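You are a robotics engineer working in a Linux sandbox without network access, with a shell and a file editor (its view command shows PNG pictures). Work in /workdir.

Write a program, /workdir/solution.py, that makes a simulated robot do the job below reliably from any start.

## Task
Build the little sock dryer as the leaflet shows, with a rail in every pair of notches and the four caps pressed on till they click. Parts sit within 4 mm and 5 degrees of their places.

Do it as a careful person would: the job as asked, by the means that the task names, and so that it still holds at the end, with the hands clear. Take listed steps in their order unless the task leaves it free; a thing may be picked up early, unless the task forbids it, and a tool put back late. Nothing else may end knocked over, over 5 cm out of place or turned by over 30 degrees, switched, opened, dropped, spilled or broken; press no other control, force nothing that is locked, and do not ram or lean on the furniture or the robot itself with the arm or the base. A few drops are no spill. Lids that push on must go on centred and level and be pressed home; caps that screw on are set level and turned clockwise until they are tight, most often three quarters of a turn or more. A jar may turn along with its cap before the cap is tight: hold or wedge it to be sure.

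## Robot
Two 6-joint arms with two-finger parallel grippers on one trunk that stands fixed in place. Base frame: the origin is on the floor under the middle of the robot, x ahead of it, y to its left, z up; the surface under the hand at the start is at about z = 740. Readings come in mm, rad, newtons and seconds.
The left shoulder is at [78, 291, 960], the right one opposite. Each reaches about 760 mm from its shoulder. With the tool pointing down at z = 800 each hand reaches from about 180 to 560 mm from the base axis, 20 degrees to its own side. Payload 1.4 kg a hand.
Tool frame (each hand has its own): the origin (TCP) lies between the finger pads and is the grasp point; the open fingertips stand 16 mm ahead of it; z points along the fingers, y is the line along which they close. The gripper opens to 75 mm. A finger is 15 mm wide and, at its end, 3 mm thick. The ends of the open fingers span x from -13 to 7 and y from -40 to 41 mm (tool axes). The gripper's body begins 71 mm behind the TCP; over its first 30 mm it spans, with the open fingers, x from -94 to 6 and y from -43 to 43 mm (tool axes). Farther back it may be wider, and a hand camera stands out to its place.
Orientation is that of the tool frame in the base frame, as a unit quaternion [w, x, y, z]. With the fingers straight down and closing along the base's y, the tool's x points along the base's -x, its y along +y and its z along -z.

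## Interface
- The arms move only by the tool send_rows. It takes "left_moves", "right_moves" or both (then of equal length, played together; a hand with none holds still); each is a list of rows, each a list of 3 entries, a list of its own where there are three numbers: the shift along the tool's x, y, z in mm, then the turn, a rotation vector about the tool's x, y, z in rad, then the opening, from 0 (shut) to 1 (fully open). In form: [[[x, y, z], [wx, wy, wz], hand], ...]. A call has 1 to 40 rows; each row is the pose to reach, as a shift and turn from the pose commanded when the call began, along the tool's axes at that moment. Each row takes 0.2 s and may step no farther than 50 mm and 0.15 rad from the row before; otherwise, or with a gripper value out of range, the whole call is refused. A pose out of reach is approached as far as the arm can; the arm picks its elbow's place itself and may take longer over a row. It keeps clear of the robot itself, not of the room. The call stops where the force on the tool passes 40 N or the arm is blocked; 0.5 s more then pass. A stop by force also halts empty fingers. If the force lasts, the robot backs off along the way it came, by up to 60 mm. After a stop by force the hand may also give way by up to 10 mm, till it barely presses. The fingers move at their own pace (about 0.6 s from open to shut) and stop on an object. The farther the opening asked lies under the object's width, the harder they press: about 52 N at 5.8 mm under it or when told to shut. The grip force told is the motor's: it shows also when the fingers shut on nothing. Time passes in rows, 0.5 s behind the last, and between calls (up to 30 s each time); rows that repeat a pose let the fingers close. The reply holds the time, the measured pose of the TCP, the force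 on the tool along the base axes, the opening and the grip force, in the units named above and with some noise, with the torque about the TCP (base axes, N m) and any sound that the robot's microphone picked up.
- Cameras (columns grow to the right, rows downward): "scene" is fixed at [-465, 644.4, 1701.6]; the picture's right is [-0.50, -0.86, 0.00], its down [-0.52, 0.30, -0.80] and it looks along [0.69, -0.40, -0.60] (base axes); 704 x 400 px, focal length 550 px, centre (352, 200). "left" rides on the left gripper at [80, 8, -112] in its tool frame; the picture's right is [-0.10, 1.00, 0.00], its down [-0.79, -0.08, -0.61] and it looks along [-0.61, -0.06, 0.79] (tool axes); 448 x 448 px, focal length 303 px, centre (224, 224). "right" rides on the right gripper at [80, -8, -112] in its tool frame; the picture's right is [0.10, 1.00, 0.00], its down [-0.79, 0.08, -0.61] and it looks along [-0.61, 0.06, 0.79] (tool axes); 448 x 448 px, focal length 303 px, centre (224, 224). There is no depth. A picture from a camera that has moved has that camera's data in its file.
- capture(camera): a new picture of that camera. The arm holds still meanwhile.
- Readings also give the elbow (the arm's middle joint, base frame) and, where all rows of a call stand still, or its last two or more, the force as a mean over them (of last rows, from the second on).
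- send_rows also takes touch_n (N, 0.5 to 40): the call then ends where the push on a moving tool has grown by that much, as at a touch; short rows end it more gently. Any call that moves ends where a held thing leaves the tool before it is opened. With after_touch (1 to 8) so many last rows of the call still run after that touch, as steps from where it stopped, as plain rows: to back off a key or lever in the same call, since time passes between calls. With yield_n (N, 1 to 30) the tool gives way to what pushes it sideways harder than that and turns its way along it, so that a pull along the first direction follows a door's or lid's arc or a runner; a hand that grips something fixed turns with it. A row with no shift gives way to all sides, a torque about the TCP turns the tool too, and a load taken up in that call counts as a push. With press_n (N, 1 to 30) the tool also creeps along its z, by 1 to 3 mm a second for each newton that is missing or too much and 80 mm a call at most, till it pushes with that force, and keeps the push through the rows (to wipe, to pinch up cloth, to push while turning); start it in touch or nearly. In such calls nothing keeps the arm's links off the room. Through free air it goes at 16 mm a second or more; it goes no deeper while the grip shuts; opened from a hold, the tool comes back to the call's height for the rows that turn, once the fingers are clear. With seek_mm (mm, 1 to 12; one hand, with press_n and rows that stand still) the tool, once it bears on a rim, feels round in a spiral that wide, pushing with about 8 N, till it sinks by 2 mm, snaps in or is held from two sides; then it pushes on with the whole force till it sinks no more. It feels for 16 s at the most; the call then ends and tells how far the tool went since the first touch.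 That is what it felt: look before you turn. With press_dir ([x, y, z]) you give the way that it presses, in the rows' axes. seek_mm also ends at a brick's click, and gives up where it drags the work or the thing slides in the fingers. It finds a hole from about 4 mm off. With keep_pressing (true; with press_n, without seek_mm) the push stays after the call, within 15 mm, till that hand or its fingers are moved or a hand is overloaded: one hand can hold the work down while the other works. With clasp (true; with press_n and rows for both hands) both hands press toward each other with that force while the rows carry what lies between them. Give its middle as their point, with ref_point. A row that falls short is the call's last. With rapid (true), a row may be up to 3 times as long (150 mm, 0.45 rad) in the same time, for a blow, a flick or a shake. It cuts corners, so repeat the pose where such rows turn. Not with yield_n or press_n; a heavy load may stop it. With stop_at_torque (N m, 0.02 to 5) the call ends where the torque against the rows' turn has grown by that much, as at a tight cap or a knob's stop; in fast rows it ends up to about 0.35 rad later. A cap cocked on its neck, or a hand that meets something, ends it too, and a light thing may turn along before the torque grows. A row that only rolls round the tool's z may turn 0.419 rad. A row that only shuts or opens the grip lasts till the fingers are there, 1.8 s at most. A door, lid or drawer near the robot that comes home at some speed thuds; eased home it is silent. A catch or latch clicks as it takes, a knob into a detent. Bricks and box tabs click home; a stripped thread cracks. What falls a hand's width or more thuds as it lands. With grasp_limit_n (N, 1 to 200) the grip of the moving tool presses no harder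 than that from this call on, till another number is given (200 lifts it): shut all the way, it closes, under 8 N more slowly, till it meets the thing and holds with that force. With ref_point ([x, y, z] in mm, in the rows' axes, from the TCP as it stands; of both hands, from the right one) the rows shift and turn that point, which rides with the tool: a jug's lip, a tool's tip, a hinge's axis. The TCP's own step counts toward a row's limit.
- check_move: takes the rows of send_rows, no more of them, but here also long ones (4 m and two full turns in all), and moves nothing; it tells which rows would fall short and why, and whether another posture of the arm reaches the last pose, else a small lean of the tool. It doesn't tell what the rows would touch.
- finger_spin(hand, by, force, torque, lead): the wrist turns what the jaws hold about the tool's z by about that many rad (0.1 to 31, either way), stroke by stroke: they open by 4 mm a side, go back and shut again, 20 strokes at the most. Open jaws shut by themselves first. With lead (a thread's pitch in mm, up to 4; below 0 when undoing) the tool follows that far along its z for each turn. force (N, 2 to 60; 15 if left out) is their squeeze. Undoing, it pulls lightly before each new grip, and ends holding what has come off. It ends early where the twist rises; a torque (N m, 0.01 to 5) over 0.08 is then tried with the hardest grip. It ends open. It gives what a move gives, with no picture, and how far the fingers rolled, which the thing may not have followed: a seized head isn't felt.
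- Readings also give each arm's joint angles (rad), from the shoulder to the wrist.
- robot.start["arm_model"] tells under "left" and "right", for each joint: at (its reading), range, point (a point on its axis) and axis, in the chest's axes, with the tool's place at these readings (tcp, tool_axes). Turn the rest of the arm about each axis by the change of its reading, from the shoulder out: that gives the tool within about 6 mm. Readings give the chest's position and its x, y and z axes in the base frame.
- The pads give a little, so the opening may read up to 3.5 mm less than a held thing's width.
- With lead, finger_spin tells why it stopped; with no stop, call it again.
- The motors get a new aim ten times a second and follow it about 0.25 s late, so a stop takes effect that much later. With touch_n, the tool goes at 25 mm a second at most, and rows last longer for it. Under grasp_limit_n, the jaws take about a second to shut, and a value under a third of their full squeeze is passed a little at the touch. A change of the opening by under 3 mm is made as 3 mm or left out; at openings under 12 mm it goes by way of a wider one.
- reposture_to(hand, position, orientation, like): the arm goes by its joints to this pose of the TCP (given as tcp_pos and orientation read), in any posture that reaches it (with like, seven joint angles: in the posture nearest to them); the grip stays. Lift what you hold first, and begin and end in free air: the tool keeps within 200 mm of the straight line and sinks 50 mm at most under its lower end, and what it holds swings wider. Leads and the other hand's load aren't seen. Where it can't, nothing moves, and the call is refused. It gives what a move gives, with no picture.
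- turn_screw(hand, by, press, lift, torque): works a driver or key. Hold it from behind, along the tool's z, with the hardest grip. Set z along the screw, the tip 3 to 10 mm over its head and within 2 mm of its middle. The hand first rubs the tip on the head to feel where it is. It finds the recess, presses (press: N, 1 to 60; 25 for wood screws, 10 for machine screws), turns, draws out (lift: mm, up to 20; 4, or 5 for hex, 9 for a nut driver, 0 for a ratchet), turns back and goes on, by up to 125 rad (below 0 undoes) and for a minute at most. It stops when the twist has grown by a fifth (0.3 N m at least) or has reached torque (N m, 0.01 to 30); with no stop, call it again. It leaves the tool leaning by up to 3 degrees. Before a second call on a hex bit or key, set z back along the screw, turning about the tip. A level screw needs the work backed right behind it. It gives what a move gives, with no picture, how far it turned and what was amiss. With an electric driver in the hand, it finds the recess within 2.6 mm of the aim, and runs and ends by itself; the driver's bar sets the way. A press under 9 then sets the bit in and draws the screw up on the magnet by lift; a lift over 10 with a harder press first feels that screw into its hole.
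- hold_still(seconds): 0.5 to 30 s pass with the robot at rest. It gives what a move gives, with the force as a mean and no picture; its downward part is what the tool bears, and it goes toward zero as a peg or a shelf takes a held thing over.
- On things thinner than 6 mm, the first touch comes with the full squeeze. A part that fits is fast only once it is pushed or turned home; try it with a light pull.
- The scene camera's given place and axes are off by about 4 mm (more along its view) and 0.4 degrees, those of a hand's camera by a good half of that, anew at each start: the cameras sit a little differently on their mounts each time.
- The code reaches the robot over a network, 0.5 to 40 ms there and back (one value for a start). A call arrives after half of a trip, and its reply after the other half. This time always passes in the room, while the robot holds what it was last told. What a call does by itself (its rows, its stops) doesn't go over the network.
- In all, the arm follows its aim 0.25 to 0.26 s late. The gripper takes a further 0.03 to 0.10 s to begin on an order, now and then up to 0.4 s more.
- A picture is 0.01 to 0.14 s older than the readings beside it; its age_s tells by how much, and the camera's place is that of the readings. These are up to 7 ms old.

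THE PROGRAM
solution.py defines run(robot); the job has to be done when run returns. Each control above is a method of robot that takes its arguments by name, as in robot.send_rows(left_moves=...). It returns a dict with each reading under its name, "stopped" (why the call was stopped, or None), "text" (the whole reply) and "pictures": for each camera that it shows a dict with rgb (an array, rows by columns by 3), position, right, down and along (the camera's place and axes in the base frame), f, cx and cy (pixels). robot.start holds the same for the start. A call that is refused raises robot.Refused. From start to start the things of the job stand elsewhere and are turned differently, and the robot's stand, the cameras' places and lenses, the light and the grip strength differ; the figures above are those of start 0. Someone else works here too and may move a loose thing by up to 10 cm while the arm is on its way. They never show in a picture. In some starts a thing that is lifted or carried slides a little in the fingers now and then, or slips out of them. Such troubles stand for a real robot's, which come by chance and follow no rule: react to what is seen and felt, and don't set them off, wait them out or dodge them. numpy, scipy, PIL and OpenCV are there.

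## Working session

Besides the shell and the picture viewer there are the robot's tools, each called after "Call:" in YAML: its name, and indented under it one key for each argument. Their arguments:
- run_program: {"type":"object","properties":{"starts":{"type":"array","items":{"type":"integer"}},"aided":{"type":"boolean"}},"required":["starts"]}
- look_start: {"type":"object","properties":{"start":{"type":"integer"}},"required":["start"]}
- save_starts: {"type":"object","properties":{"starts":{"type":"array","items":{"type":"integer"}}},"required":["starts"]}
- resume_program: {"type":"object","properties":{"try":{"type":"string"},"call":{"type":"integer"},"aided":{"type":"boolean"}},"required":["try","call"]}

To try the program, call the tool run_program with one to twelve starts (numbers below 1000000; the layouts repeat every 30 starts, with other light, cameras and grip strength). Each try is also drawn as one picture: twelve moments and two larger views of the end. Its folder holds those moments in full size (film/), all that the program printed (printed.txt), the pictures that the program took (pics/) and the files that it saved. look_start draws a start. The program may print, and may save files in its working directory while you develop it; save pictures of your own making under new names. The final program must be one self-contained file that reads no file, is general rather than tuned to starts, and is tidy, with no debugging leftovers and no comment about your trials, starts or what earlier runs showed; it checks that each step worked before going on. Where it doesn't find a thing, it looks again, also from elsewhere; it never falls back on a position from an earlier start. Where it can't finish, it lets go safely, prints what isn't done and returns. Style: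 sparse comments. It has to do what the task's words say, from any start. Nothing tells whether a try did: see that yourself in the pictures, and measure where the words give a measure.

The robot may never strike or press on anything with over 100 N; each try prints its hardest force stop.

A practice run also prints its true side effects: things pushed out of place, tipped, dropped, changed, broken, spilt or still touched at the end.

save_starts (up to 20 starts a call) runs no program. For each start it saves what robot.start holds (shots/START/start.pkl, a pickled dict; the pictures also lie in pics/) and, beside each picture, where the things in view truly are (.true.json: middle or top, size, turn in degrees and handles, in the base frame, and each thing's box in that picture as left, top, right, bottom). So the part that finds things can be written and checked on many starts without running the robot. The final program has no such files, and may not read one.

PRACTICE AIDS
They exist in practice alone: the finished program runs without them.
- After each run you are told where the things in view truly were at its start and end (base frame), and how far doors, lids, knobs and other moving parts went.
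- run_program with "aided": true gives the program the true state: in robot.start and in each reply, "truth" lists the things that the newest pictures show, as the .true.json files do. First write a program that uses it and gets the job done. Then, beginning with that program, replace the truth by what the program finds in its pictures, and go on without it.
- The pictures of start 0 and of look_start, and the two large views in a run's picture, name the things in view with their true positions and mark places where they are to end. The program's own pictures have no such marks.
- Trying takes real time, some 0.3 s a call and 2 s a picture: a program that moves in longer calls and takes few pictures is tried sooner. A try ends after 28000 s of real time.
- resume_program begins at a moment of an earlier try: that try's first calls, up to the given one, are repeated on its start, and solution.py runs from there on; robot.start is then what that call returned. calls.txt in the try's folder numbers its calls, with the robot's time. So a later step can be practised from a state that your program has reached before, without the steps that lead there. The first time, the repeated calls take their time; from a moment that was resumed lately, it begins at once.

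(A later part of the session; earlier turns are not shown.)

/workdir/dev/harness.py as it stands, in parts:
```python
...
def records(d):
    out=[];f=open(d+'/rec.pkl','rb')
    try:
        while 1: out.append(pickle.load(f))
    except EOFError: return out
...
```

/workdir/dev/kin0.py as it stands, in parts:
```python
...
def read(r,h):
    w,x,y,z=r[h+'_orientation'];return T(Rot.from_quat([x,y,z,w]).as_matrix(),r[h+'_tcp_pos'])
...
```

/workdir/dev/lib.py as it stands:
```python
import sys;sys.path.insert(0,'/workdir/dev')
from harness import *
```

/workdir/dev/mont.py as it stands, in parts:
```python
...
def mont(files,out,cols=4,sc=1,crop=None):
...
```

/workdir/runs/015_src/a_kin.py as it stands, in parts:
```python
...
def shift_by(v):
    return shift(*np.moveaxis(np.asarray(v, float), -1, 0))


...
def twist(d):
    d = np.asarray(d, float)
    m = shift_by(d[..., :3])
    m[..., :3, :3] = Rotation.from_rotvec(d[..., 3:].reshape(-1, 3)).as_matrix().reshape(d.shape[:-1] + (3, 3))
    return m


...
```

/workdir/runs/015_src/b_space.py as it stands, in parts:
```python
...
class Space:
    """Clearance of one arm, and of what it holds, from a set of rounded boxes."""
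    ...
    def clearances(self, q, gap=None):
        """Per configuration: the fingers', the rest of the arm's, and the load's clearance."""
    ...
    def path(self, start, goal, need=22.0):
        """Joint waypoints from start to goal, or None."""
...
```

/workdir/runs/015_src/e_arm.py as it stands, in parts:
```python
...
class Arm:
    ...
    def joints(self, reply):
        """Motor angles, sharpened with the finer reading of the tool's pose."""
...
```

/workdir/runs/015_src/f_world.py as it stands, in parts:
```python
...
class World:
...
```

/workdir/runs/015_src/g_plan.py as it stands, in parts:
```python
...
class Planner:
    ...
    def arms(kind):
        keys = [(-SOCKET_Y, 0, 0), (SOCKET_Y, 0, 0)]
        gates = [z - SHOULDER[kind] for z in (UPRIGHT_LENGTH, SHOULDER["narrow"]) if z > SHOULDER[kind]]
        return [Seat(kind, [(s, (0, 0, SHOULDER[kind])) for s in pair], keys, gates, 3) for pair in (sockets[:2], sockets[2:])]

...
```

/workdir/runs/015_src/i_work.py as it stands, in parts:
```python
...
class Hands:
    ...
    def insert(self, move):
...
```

```bash
cd /workdir && W=150 X="travel|watch" dev/lg 015 12 101 113;  W=150 X="travel|watch" dev/lg 015 7 254 300; python3 - <<'E'
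import sys,glob;sys.path.insert(0,'/workdir/dev')
from mont import mont
fs=['runs/015_start12/o0106.jpg']+sorted(glob.glob('runs/015_start7/o02[5-8]*.jpg'))[1:8]
mont(fs,'v/m.png',4,0.45,None)
E
```

```text
[101] see l ba0:0.97/987 up0:0.93/317
[101] examine 0.53 [-0.2 0.2 0.3 0. 0.2 0.1] [0.3]
[101] CHECKPOINT upright clock 266 real 452 cpu 91
[101] MOVE right up1 cost 3.1 w 13 tilt 49>50 at [ -0. -3.1 197.4] to [558.6 17.7 748. ]
[106] see r bo0:0.94/254 up1:0.33/446 up2:0.89/253 up3:0.99/199 wi0:0.97/188 wi1:0.96/191 na0:1.00/72 na1:0.98/94
[106] TROUBLE the upright is not where it was
[109] see r bo0:0.88/660 up2:0.91/243 up3:0.91/138 wi0:0.95/282 wi1:0.93/196 na0:0.95/303 na1:0.94/319 ca0:1.00/61
[111] see r ba0:0.87/468 bo0:0.79/847 tr0:0.55/60 up2:0.97/407 up3:0.91/399 wi0:0.80/310 wi1:0.66/277 na0:0.77/320 na1:0.78/286 ra0:0.98/48 ca0:1.00/6
[113] see r ba0:0.85/432 bo0:0.80/777 tr0:0.51/53 up2:0.98/285 up3:0.88/259 wi0:0.96/362 wi1:0.94/349 na0:0.97/270 na1:0.96/266 ra0:0.97/58 ra1:0.95/4
[113] guess upright 0.98/994 [ 462.6 -311.8 877. ] [-0. -0. 1.] yaw 1
[113] guess upright 0.98/972 [ 462.6 -311.8 876.8] [-0. -0. 1.] yaw 1
[113] guess upright 0.02/16 [ 443. -307.9 749.7] [-1. 0. 0.] yaw 132
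[113] see r bo0:0.94/620 up1:0.97/325 up2:0.91/243 up3:0.91/138 wi0:0.96/282 wi1:0.94/196 na0:0.96/303 na1:0.93/319 ca0:1.00/61
[113] see r ba0:0.86/468 bo0:0.80/825 tr0:0.55/60 up1:0.97/366 up2:0.97/407 up3:0.92/399 wi0:0.94/267 wi1:0.84/224 na0:0.92/267 na1:0.90/251 ra0:0.98/
[113] see r ba0:0.85/434 bo0:0.84/754 tr0:0.51/53 up1:1.00/319 up2:0.99/285 up3:0.88/259 wi0:0.96/362 wi1:0.95/349 na0:0.97/270 na1:0.96/266 ra0:0.97/
[113] MOVE right up2 cost 3.8 w 13 tilt 50>50 at [ -0. -3.1 197.4] to [559.3 17.6 748. ]
[254] see l ba0:0.94/1536 bo0:0.82/54 up1:0.85/344 wi1:0.86/49
[254] examine 0.58 [-0.5 0.7 0.6 0. 0.1 0.1] [0.6]
[254] CHECKPOINT upright clock 581 real 816 cpu 153
[254] MOVE right up2 cost 2.3 w 13 tilt 30>30 at [ -0.8 -3.1 198.5] to [504.9 -24.7 748.1]
[256] see r bo0:0.81/337 up2:0.76/482 up3:0.85/180 wi0:0.97/478 wi1:0.96/188 na0:0.97/96 na1:0.98/109
[262] take at [-0.1 -0.1 -2.3 0.3 1.3 0.2]
[263] gap 11.6 13
[267] see r ba0:0.75/160 tr0:0.55/102 up0:0.97/163 up2:0.62/369 ra0:0.87/130 ra1:0.72/114 ra2:0.70/99 ra3:0.67/85 ra4:0.69/72 ra5:0.74/60 ra6:0.79/46 
[267] doubt 1.74 misfit [-5.7 -8.3 38.3 0. 0.6 -2.7]
[269] see l ba0:0.89/885 bo0:0.61/504 up0:0.88/330 up2:0.15/252 up3:0.82/89 wi0:0.83/187 wi1:0.68/502 na0:0.59/130 na1:0.50/153 ca0:0.80/48 ca2:0.82/4
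[269] see l ba0:0.89/885 bo0:0.61/504 up0:0.88/330 up2:0.41/207 up3:0.82/89 wi0:0.83/187 wi1:0.68/502 na0:0.59/130 na1:0.50/153 ca0:0.80/48 ca2:0.82/4
[269] doubt 21.43 misfit [-5.7 -8.3 38.4 0. 0.6 -2.7]
[272] see l ba0:0.92/813 bo0:0.80/226 up0:0.56/354 up2:0.21/388 wi0:0.86/305 wi1:0.93/344 na1:0.95/92
[272] see l ba0:0.92/813 bo0:0.80/226 up0:0.56/354 up2:0.24/388 wi0:0.86/305 wi1:0.93/344 na1:0.95/92
[272] doubt 30.25 misfit [-5.7 -8.2 38.4 0. 0.6 -2.7]
[274] see l ba0:0.95/1041 bo0:0.86/347 up0:0.99/235 up2:0.93/414 up3:0.81/81 wi0:0.83/239 wi1:0.99/423
[274] doubt 1.22 misfit [ 0.3 -3.8 40.9 0. -1.3 -0.9]
[278] settle 0.82 [ 0. 0.6 37.8 0. -0.6 -0.2]
[279] push to 25.8 F 0 [-1.2 -0. 32.5 0. -0.5 0.1] f [4.7 2.7 5.7]
[280] push to 23.4 F 0 [-1.4 0.4 31.2 0. -0.4 0.1] f [0.5 1.2 6.9]
[281] push to 26.2 F 2 [-1.8 -0. 30.5 0. -0.2 0.1] f [-1.5 -2. 4.8]
[282] push to 25.5 F 5 [-2. -0.1 30.1 0. -0.2 0.1] f [-3.1 -2.5 7.4]
[283] push to 25.1 F 8 [-1.8 0.3 29.5 0. -0.2 0.1] f [ 0.3 0.3 14.3]
[283] STUCK 31.9
[285] see r ba0:0.73/125 tr0:0.41/104 up0:0.96/182 up2:0.84/371 ra0:0.90/129 ra1:0.70/112 ra2:0.71/97 ra3:0.74/83 ra4:0.81/70 ra5:0.85/53 ra6:0.90/42 
[285] doubt 2.15 misfit [-4.5 1.3 48.2 0. 1. -0.4]
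[286] see l ba0:0.95/1034 bo0:0.92/357 up0:0.99/235 up2:0.94/407 up3:0.89/78 wi0:0.77/223 wi1:0.98/419
[286] doubt 0.47 misfit [-4.9 1.2 47.3 0. 1. -0.4]
[290] settle 0.67 [-0.4 -0.1 35.9 -0. -0.3 -0.2]
[291] push to 23.9 F 0 [ 0.1 0.2 22.3 0. -0.4 -0.4] f [5.2 3. 1.5]
[292] push to 6.3 F 0 [-0.1 -0.3 4.3 0. -0.3 -0.5] f [5.1 3.4 1.2]
[293] push to -1.5 F 0 [ 0.2 -0.4 2.8 0. -0.5 0. ] f [4.4 3.4 2.7]
[294] push to -1.5 F 0 [ 0.1 0.6 2.4 0. -0.4 0. ] f [-3.6 -2.6 1.8]
[295] push to -1.5 F 2 [ 0. 0.2 1.4 0. -0.4 -0. ] f [ 1.3 0.8 10.9]
[296] push to -1.5 F 5 [-0.7 0.3 0.7 0. -0.3 -0.1] f [-1.7 -2.1 8.1]
[300] see r ba0:0.82/171 tr0:0.34/102 up0:0.76/294 up2:0.68/443 ra0:0.90/148 ra1:0.71/131 ra2:0.69/117 ra3:0.88/103 ra4:0.88/90 ra5:0.89/77 ra6:0.97/6
[300] examine 1.82 [-0.5 -2.9 -5.1 -0. -0.2 0.9] [-5.1]
```

View /workdir/v/m.png

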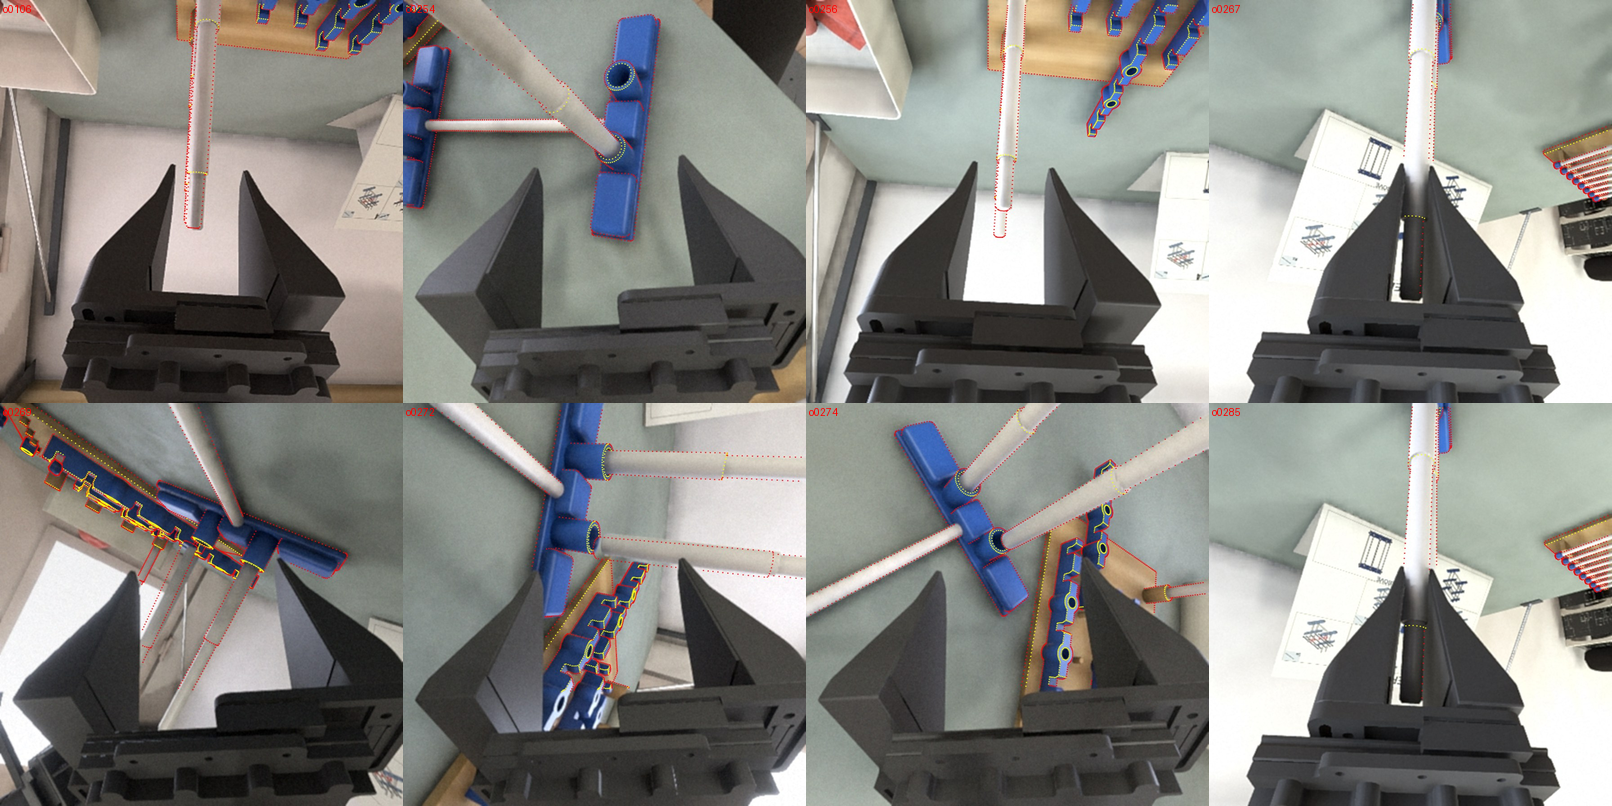

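```bash
cd /workdir && cat /tmp/rs?.txt; cat > /tmp/sl.py <<'E'
import re,glob,numpy as np
for f in sorted(glob.glob('/workdir/runs/015_*/log.txt')):
    out=[];cur=None
    for l in open(f):
        n=int(l[1:l.index(']')]) if l[0]=='[' else 0
        if n>800: break
        if ' MOVE ' in l: cur=l.split()[3];last=None;first=None
        elif 'doubt' in l and cur: last=re.findall(r'\[([^\]]*)\]',l)[1];first=first or last
        elif 'settle' in l and cur and last:
            v=np.array(last.split(),float);out.append('%s:%d(%.0f,%.0f,%.0f|%.0f)'%(cur,n,*v[:3],max(abs(v[3:]))));cur=None
    print(f[14:26],' '.join(out))
E
python3 /tmp/sl.py
```

```text
015_start10/ up0:90(4,4,42|1) up0:144(2,-3,39|1) up1:171(2,2,50|1) up2:199(5,19,50|3) up2:229(2,2,42|1) up3:278(-10,6,45|1) up3:365(2,-1,60|1) up3:396(-0,-0,47|0)
015_start12/ up0:90(-2,-4,39|1) up2:131(-1,-3,46|0) up3:161(-2,-3,44|1) up3:190(3,1,47|1) up1:215(-2,-4,45|0) up1:249(12,-12,60|1) up1:320(-3,-4,37|2)
015_start2/l up0:63(-8,5,41|1) up1:89(2,5,44|1) up2:117(-3,6,40|1) up2:148(1,3,46|2) up3:176(3,8,47|2) up3:207(1,7,45|1) wi0:245(2,0,147|1) wi1:281(3,-1,151|1) ra7:319(-0,2,41|0) ra3:350(2,-3,32|1) ra1:376(1,1,28|1) ra2:405(1,-1,31|0) ra4:430(-0,0,30|0) na0:462(4,-0,44|1) na1:516(2,-0,47|1) ca2:568(1,1,25|0) ca1:602(-1,-0,23|0) ca0:650(-1,2,21|1) ca3:677(4,3,26|0) ra6:738(11,8,22|3) ra5:773(6,1,24|3)
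015_start3/l up0:60(-5,-2,49|1) up1:87(-5,-3,42|2) up2:115(-2,-9,46|1) up3:144(-2,-5,47|1) wi0:176(-2,-0,146|1) wi1:214(-2,-0,148|1) ra0:248(1,2,29|0) ra3:271(-1,-1,26|0) ra7:292(1,2,27|0) ra1:314(-0,-0,27|0) ra2:339(-2,2,32|0) na0:375(-0,3,47|1) na1:407(-0,2,52|1) ca1:458(-0,-3,30|1) ca3:487(-1,2,22|2)
015_start4/l up0:75(4,0,42|1) up0:102(0,-0,46|0) up0:128(-1,-2,42|0) up1:160(1,3,46|0) up1:215(4,-2,43|1) up2:245(-2,4,42|1) up3:269(-0,1,47|1) wi0:297(1,0,146|1) wi1:334(2,1,153|1) ra0:370(0,-0,28|0) ra4:392(2,-0,26|0) ra1:411(-1,-1,29|0) ra2:430(-1,-1,28|0) ra3:450(0,2,28|0) na1:480(4,-0,57|1) na0:524(1,-1,51|0) ca1:586(2,1,28|0) ca2:687(-1,-0,26|2)
015_start6/l up0:61(-2,-8,37|2) up1:92(4,-3,51|1) up1:127(0,0,53|1) up2:165(4,-4,44|0) up2:192(-2,-0,62|1) up3:259(10,4,44|1) up3:326(-1,-2,45|0) up1:428(5,-5,43|2) up2:506(5,-13,51|3) up2:536(-1,0,48|1) wi1:563(-0,-2,129|1) wi0:599(-0,-3,157|1) ra2:640(0,0,27|0) ra3:662(-0,2,28|0) ra1:687(-3,-1,24|1) ra4:711(-1,-0,29|0) ra0:734(1,0,33|0) na0:765(0,-1,38|1) na1:793(-1,-0,44|1)
015_start7/l up0:76(3,-8,38|1) up0:106(-2,-3,52|1) up0:140(12,-1,46|1) up0:213(-5,-0,46|1) up1:245(-3,-1,50|1) up2:278(0,-4,41|1) up2:318(-3,-0,55|0)
015_start9/l up0:86(5,9,58|2) up1:124(6,5,46|2) up2:193(-3,2,52|0)
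```

```bash
cd /workdir && W=125 X="travel|watch" dev/lg 015 2 717 760;  W=125 X="travel|watch" dev/lg 015 6 546 566; cat /tmp/rs?.txt
```

```text
[722] take at [17.1 -4.1 2.5 0.3 -1.3 -1. ]
[723] gap 6.9 8
[727] see l ba0:0.94/765 bo0:0.86/401 up1:0.93/123 up3:0.94/199 wi1:0.90/374 na1:0.65/35 ra1:0.93/395 ra2:0.77/245 ra3:0.95/3
[727] doubt 1.76 misfit [10.3 7.6 22.5 1.3 -3.5 0. ]
[729] see r ba0:0.95/413 tr0:0.49/207 up0:0.98/166 up1:0.81/110 up2:0.90/180 up3:0.96/135 wi0:0.87/329 wi1:0.87/137 na0:0.92/
[729] doubt 0.70 misfit [10.7 7.6 22.5 1.2 -3.1 0. ]
[738] settle 4.53 [ 3.9 2.1 15.2 0. -0.5 0. ]
[739] push to 4.3 F 0 [-0. 0.4 5. 0.6 0.7 0. ] f [ 1.1 -1. 3.2]
[740] push to -1.5 F 0 [-1.9 -1.5 3.3 0.2 1. -0. ] f [ 1.8 -2.1 6. ]
[741] push to -1.5 F 0 [-1.3 -0.7 4.7 0.1 0.8 -0. ] f [-2.5 1. 0.4]
[742] push to -0.3 F 2 [ 4.4 0.1 -1.3 0.4 -0.7 -0. ] f [ 2.5 -2.1 7.2]
[746] see l ba0:0.92/568 bo0:0.86/314 up1:0.89/97 up3:0.91/133 wi1:0.86/336 na0:0.71/84 na1:0.86/108 ra1:0.99/368 ra2:0.85/27
[746] examine 2.75 [-0.1 -0.5 -0.3 0.1 -0.1 -0. ] [-0.5 -0.1]
[747] see r ba0:0.93/432 tr0:0.49/199 up0:0.98/164 up1:0.76/111 up2:0.87/184 up3:0.99/135 wi0:0.85/329 wi1:0.89/139 na0:0.94/
[747] examine 0.59 [ 3.1 0. 0.5 0.1 -0.1 -0. ] [0.2 0.8]
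[747] CHECKPOINT rail clock 1677 real 2086 cpu 347
[747] MOVE left ra5 cost 1.8 w 8 tilt 28>38 at [4.7 2.2 3.9] to [496.3 50.2 980.1]
[749] see l tr0:0.85/226 ra0:0.21/222 ra5:0.94/404
[758] take at [16. -4. 3.1 0.4 -0.2 -0.5]
[759] gap 6.9 8
[549] see l ba0:0.89/554 bo0:0.83/508 up1:0.79/131 up2:0.72/293 wi0:0.91/451 wi1:0.95/462 na0:0.93/356 na1:0.93/395 ca2:0.83/
[552] take at [ 0.6 0.4 0.6 -0.2 0.3 -0.1]
[553] gap 11.4 12.0
[557] see l tr0:0.18/104 up0:0.66/57 up3:0.55/243 wi1:0.61/294 ra0:0.85/233 ra1:0.93/227 ra2:0.97/221 ra3:0.97/218 ra4:0.97/2
[557] doubt 0.97 misfit [ -1.1 -2.3 136.2 -0.3 3.4 1. ]
[560] see r ba0:0.97/111 tr0:0.76/205 up0:0.90/491 up3:0.87/434 wi1:0.21/618 ra0:0.72/256 ra1:0.75/267 ra2:0.75/275 ra3:0.75/
[560] see r ba0:0.97/111 tr0:0.76/205 up0:0.90/491 up3:0.87/434 wi1:0.99/636 ra0:0.72/256 ra1:0.75/267 ra2:0.75/275 ra3:0.75/
[560] doubt 0.45 misfit [ -0.2 -1.9 128.9 -0.2 0.3 0.9]
[563] settle 0.36 [ -0.1 0.2 141. 0.2 -0.3 0. ]
[564] push to 129.0 F 0 [ -1.8 -0.4 129.8 -0.1 0.1 -0.1] f [ 0. -2.2 -0.3]
[566] see l tr0:0.43/137 up0:0.82/148 up3:0.78/178 wi1:0.92/367 ra0:0.75/266 ra1:0.82/261 ra2:0.91/252 ra3:0.94/244 ra4:0.95/
[566] doubt 0.47 misfit [ 1.2 -0.4 110.4 -0.4 -0.1 -0.6]
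```

```bash
cd /workdir && W=125 dev/lg 015 6 | sed -n '/wi1/p'; W=150 dev/lg 015 2 | grep ra6;  python3 - <<'E'
import sys,glob;sys.path.insert(0,'/workdir/dev')
from mont import mont
fs=['runs/015_start6/o%04d.jpg'%n for n in (549,557,560,566)]+[f for f in sorted(glob.glob('runs/015_start2/o07*.jpg')) if 710<int(f[-8:-4])<730][-3:]+['runs/015_start2/o0749.jpg']
mont(fs,'v/m.png',4,0.45,None)
E
```

```text
[544] MOVE left wi1  cost 4.7 w 12 tilt 48>48 at [-64.6   0.   20.5] to [383.7 218.4 863. ]
[710] MOVE left ra6  cost 1.8 w 8 tilt 28>38 at [4.7 2.2 3.9] to [544.9  85.1 980. ]
```

View /workdir/v/m.png

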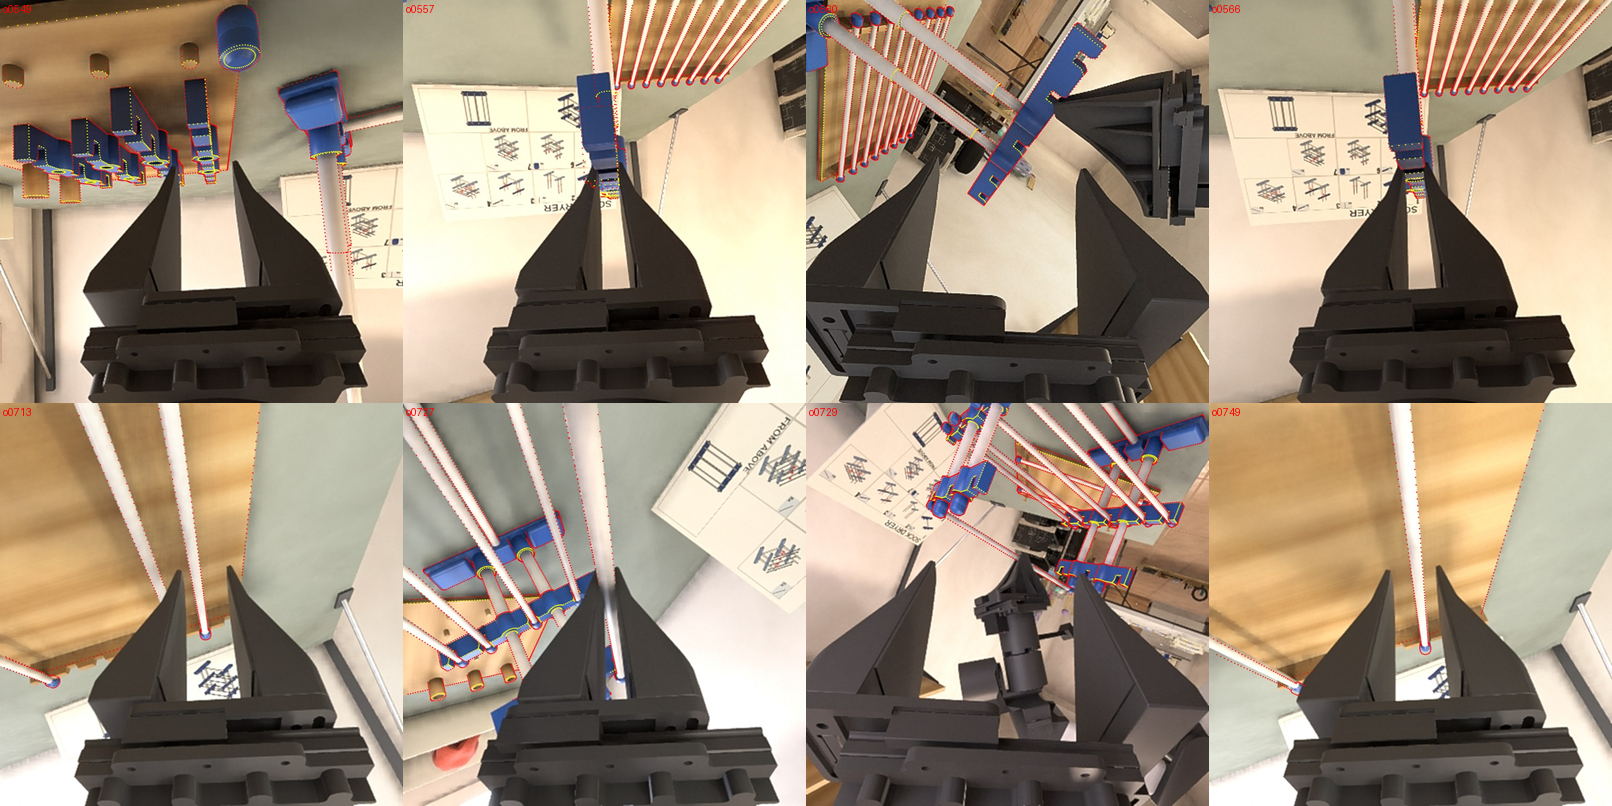

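```bash
cd /workdir && cat /tmp/rs?.txt; ls runs/015_start*/s0*.pkl | cut -d/ -f2 | uniq -c; cat > /tmp/a.py <<'E'
exec(open('/workdir/dev/lib.py').read())
def tr(s,h,a,b):
    R=records('/workdir/runs/015_start%d'%s)
    class S: start=R[0][3]
    W=World(S);arm=W.arms[h]
    for n,k,args,r in R[a:b]:
        if k=='send_rows' and h+'_moves' in args:
            q=arm.joints(r);print(n,len(args[h+'_moves']),np.round(r[h+'_tcp_pos']),r[h+'_contact_force'],r[h+'_finger_gap'],np.round(q*57.3,1),Space(h,[]).clearances(q)[0,:2])
tr(2,'left',711,726);tr(6,'left',552,564)
E
python3 /tmp/a.py
```

```text
     38 015_start10
     70 015_start12
     79 015_start7
     49 015_start9
711 2 [ 252.  401. 1116.] [-0.6, -0.1, -1.4] 23.4 [ 27.5 -24.4   4.3 -13.4   1.1   3.1] [40. 40.]
712 23 [530. 442. 821.] [0.7, -0.1, 3.0] 23.4 [ 13.6  39.4   0.9 -67.9   2.4 -28. ] [40. 40.]
714 6 [530. 439. 794.] [-4.2, -0.2, 0.5] 23.4 [ 13.3  43.5   0.1 -69.4   2.6 -27.3] [40. 40.]
715 2 [531. 439. 794.] [-3.8, -0.2, 1.0] 23.4 [ 13.2  43.5   0.1 -69.5   2.5 -28.1] [40. 40.]
716 2 [531. 439. 794.] [-4.9, -0.5, 1.0] 23.4 [ 13.2  43.5   0.  -69.5   2.5 -27.7] [40. 40.]
717 2 [531. 439. 794.] [-5.0, -1.0, 1.5] 23.4 [ 13.1  43.5   0.  -69.5   2.5 -27.7] [40. 40.]
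718 2 [531. 439. 794.] [-3.9, 0.0, 1.1] 23.4 [ 13.1  43.5   0.  -69.5   2.5 -27.8] [40. 40.]
719 9 [543. 442. 772.] [-5.6, -0.2, 0.9] 23.4 [ 13.1  48.5  -3.5 -71.    3.  -27.3] [40. 40.]
720 2 [543. 442. 772.] [-4.1, -0.4, 0.4] 23.4 [ 13.1  48.6  -3.5 -70.9   2.9 -27.4] [40. 40.]
721 2 [544. 441. 772.] [-3.0, -0.6, 1.4] 23.4 [ 13.   48.6  -3.5 -70.9   2.9 -27.4] [40. 40.]
722 2 [544. 441. 772.] [-1.7, -0.4, 0.9] 23.4 [ 13.   48.6  -3.6 -70.9   2.9 -27.4] [40. 40.]
723 2 [544. 441. 772.] [-3.0, 0.0, 1.5] 6.9 [ 13.   48.6  -3.6 -71.    2.9 -27.6] [40. 40.]
724 7 [531. 445. 799.] [0.9, 0.0, -2.4] 6.9 [ 13.7  43.9  -2.2 -66.8   2.9 -27.7] [40. 40.]
552 2 [ 429. -130.  776.] [-1.6, 0.4, 1.1] 30.3 [-57.6  58.8 -17.7 -73.2  39.1  44. ] [40. 40.]
553 2 [ 430. -131.  776.] [0.6, -0.5, 1.1] 11.4 [-57.6  58.8 -17.7 -73.5  39.2  43.7] [40. 40.]
554 7 [ 430. -129.  794.] [-0.3, 1.0, -2.8] 10.8 [-57.5  57.1 -19.2 -69.4  39.2  43.7] [40. 40.]
555 31 [ 330.  192. 1048.] [1.3, -2.6, 1.7] 10.8 [-39.2 -13.8  18.2 -29.9  42.9  53.9] [40. 40.]
556 3 [ 333.  191. 1030.] [-0.9, -0.1, 1.4] 10.8 [-39.1 -12.2  20.4 -32.   42.9  54.1] [40. 40.]
561 4 [ 332.  193. 1042.] [0.0, -1.0, -3.0] 10.8 [-38.8 -13.1  18.8 -30.4  43.   54.1] [40. 40.]
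562 2 [ 331.  192. 1042.] [0.1, 0.2, -1.3] 10.8 [-39.2 -13.1  18.8 -30.4  43.   54.6] [40. 40.]
563 2 [ 331.  191. 1042.] [-0.8, 1.0, -1.4] 10.8 [-39.5 -13.1  18.8 -30.4  43.3  54.6] [40. 40.]
```

```bash
cd /workdir && cat > /tmp/a.py <<'E'
exec(open('/workdir/dev/lib.py').read())
for s in (2,3,4,6,7,9,10,12):
    R=records('/workdir/runs/015_start%d'%s)[:1100]
    class S: start=R[0][3]
    W=World(S);T={h:fk(h,a.q) for h,a in W.arms.items()};hist={h:[] for h in HANDS};out=[]
    for n,k,args,r in R[1:]:
        if k=='reposture_to':
            h=args['hand'];T[h]=shift_by(args['position']);T[h][:3,:3]=Rotation.from_quat(np.roll(args['orientation'],-1)).as_matrix()
            out.append('%d sync %s %s'%(n,h[0],np.round((ik(h,T[h])-W.arms[h].joints(r))*1e3)))
        if k=='send_rows':
            h=list(args)[0].split('_')[0];m=args[h+'_moves'][-1];T[h]=T[h]@twist(np.r_[m[0],m[1]]);d=(ik(h,T[h])-W.arms[h].joints(r))*1e3
            hist[h].append((n,*d))
    print('start',s,*out,sep='\n  ')
    for h in HANDS:
        H=np.array(hist[h]);c=np.array([(np.percentile(H[i:i+25,1:],85,0)+np.percentile(H[i:i+25,1:],15,0))/2 for i in range(0,len(H)-15,25)])
        for i in np.flatnonzero(np.abs(c).max(1)>11): print('   off',h[0],H[25*i,0],np.round(c[i]))
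E
python3 /tmp/a.py | sed 's/  */ /g; s/\. / /g'
```

```text
start
 2
 1 sync l [-0 0 -0 0 -1 -0.]
 4 sync r [-0 -0 0 0 -0 0.]
 606 sync r [-0 1 1 1 0 1.]
 682 sync r [-0 0 0 4 0 -1.]
 off l 575.0 [-16 27 -28 -26 3 0.]
 off l 731.0 [-14 40 -47 -18 2 -7.]
 off l 759.0 [-14 22 8 -36 7 -10.]
 off l 814.0 [-13 45 -28 -35 8 -20.]
 off r 591.0 [ 1 6 12 48 0 -1.]
 off r 625.0 [ 3 5 5 22 -5 -2.]
start
 3
 1 sync l [-1 -0 0 0 -0 0.]
 4 sync r [ 0 -0 -0 0 0 -0.]
 off l 462.0 [ -7 7 8 6 -23 4.]
 off r 525.0 [ 12 18 -5 -49 45 17.]
 off r 581.0 [ 5 3 -4 -24 20 -5.]
 off r 614.0 [ 4 30 2 -18 -18 9.]
start
 4
 1 sync l [ 0 -0 -0 0 0 0.]
 4 sync r [-1 -0 0 0 0 0.]
 567 sync l [-1 -0 -0 1 0 0.]
 590 sync r [-0 2 2 2 11 5.]
 653 sync l [ 0 -2 -4 2 -0 -6.]
 off l 604.0 [-6 17 10 2 -3 -2.]
 off l 692.0 [ 4 13 4 25 -43 2.]
 off l 732.0 [ 2 27 7 26 -37 3.]
 off l 776.0 [ 2 26 11 7 -33 -1.]
 off l 809.0 [-2 2 4 3 14 -3.]
 off l 848.0 [-1 19 13 22 49 -2.]
 off l 887.0 [-1 23 12 27 50 -5.]
 off l 927.0 [ 2 6 -1 3 13 -2.]
 off l 965.0 [-3 10 7 19 3 -1.]
 off l 997.0 [ 2 15 18 33 -2 3.]
 off l 1028.0 [ 1 22 11 22 4 -5.]
start
 6
 1 sync l [ 0 1 -1 1 -1 0.]
 4 sync r [ 0 -0 0 0 0 -0.]
 337 sync l [-1 1 -1 4 0 15.]
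 416 sync l [-1 1 3 4 7 -6.]
 off l 462.0 [-1 11 -2 -2 4 -3.]
 off l 690.0 [ 2 12 1 0 -4 1.]
 off l 838.0 [ 1 25 27 27 -3 -3.]
 off l 874.0 [ 2 17 8 11 -4 -3.]
 off r 95.0 [-0 12 -1 5 -3 1.]
 off r 252.0 [12 20 15 44 23 -4.]
 off r 558.0 [ -2 -2 1 -15 4 1.]
 off r 1005.0 [ 1 12 3 17 3 -2.]
start
 7
 1 sync l [-0 0 -0 -0 -0 0.]
 4 sync r [ 0 0 -0 0 -1 -0.]
 147 sync l [-1 0 1 1 0 -1.]
 158 sync l [-0 1 0 1 -0 -1.]
 off r 81.0 [-9 16 -0 -4 6 6.]
 off r 231.0 [-11 1 11 -12 23 7.]
 off r 263.0 [-12 23 8 -5 23 8.]
 off r 298.0 [-14 25 2 34 24 -0.]
start
 9
 1 sync l [ 0 0 -0 0 -1 -0.]
 4 sync r [-0 0 -0 1 0 0.]
 93 sync l [ 2 1 2 2 -1 -12.]
 154 sync r [-0 1 2 1 2 1.]
 242 sync r [ 0 2 -1 1 1 1.]
 off l 47.0 [ 4 -0 -1 -12 5 -5.]
 off l 84.0 [-0 15 2 6 -5 -7.]
 off r 121.0 [ 1 6 20 21 2 3.]
 off r 151.0 [ 1 12 4 19 1 -4.]
 off r 192.0 [ 0 48 17 104 4 3.]
 off r 221.0 [ -0 44 20 111 2 1.]
start
 10
 1 sync l [-0 0 0 -0 -0 0.]
 4 sync r [-1 -0 -0 0 0 -0.]
 off r 142.0 [ -5 9 -3 -14 -2 2.]
 off r 214.0 [ 3 6 8 17 4 -5.]
 off r 283.0 [ -3 16 29 109 -19 13.]
 off r 313.0 [-4 18 19 76 -5 11.]
start
 12
 1 sync l [ 0 -0 -0 0 -1 -0.]
 4 sync r [-0 -0 0 0 -0 0.]
```

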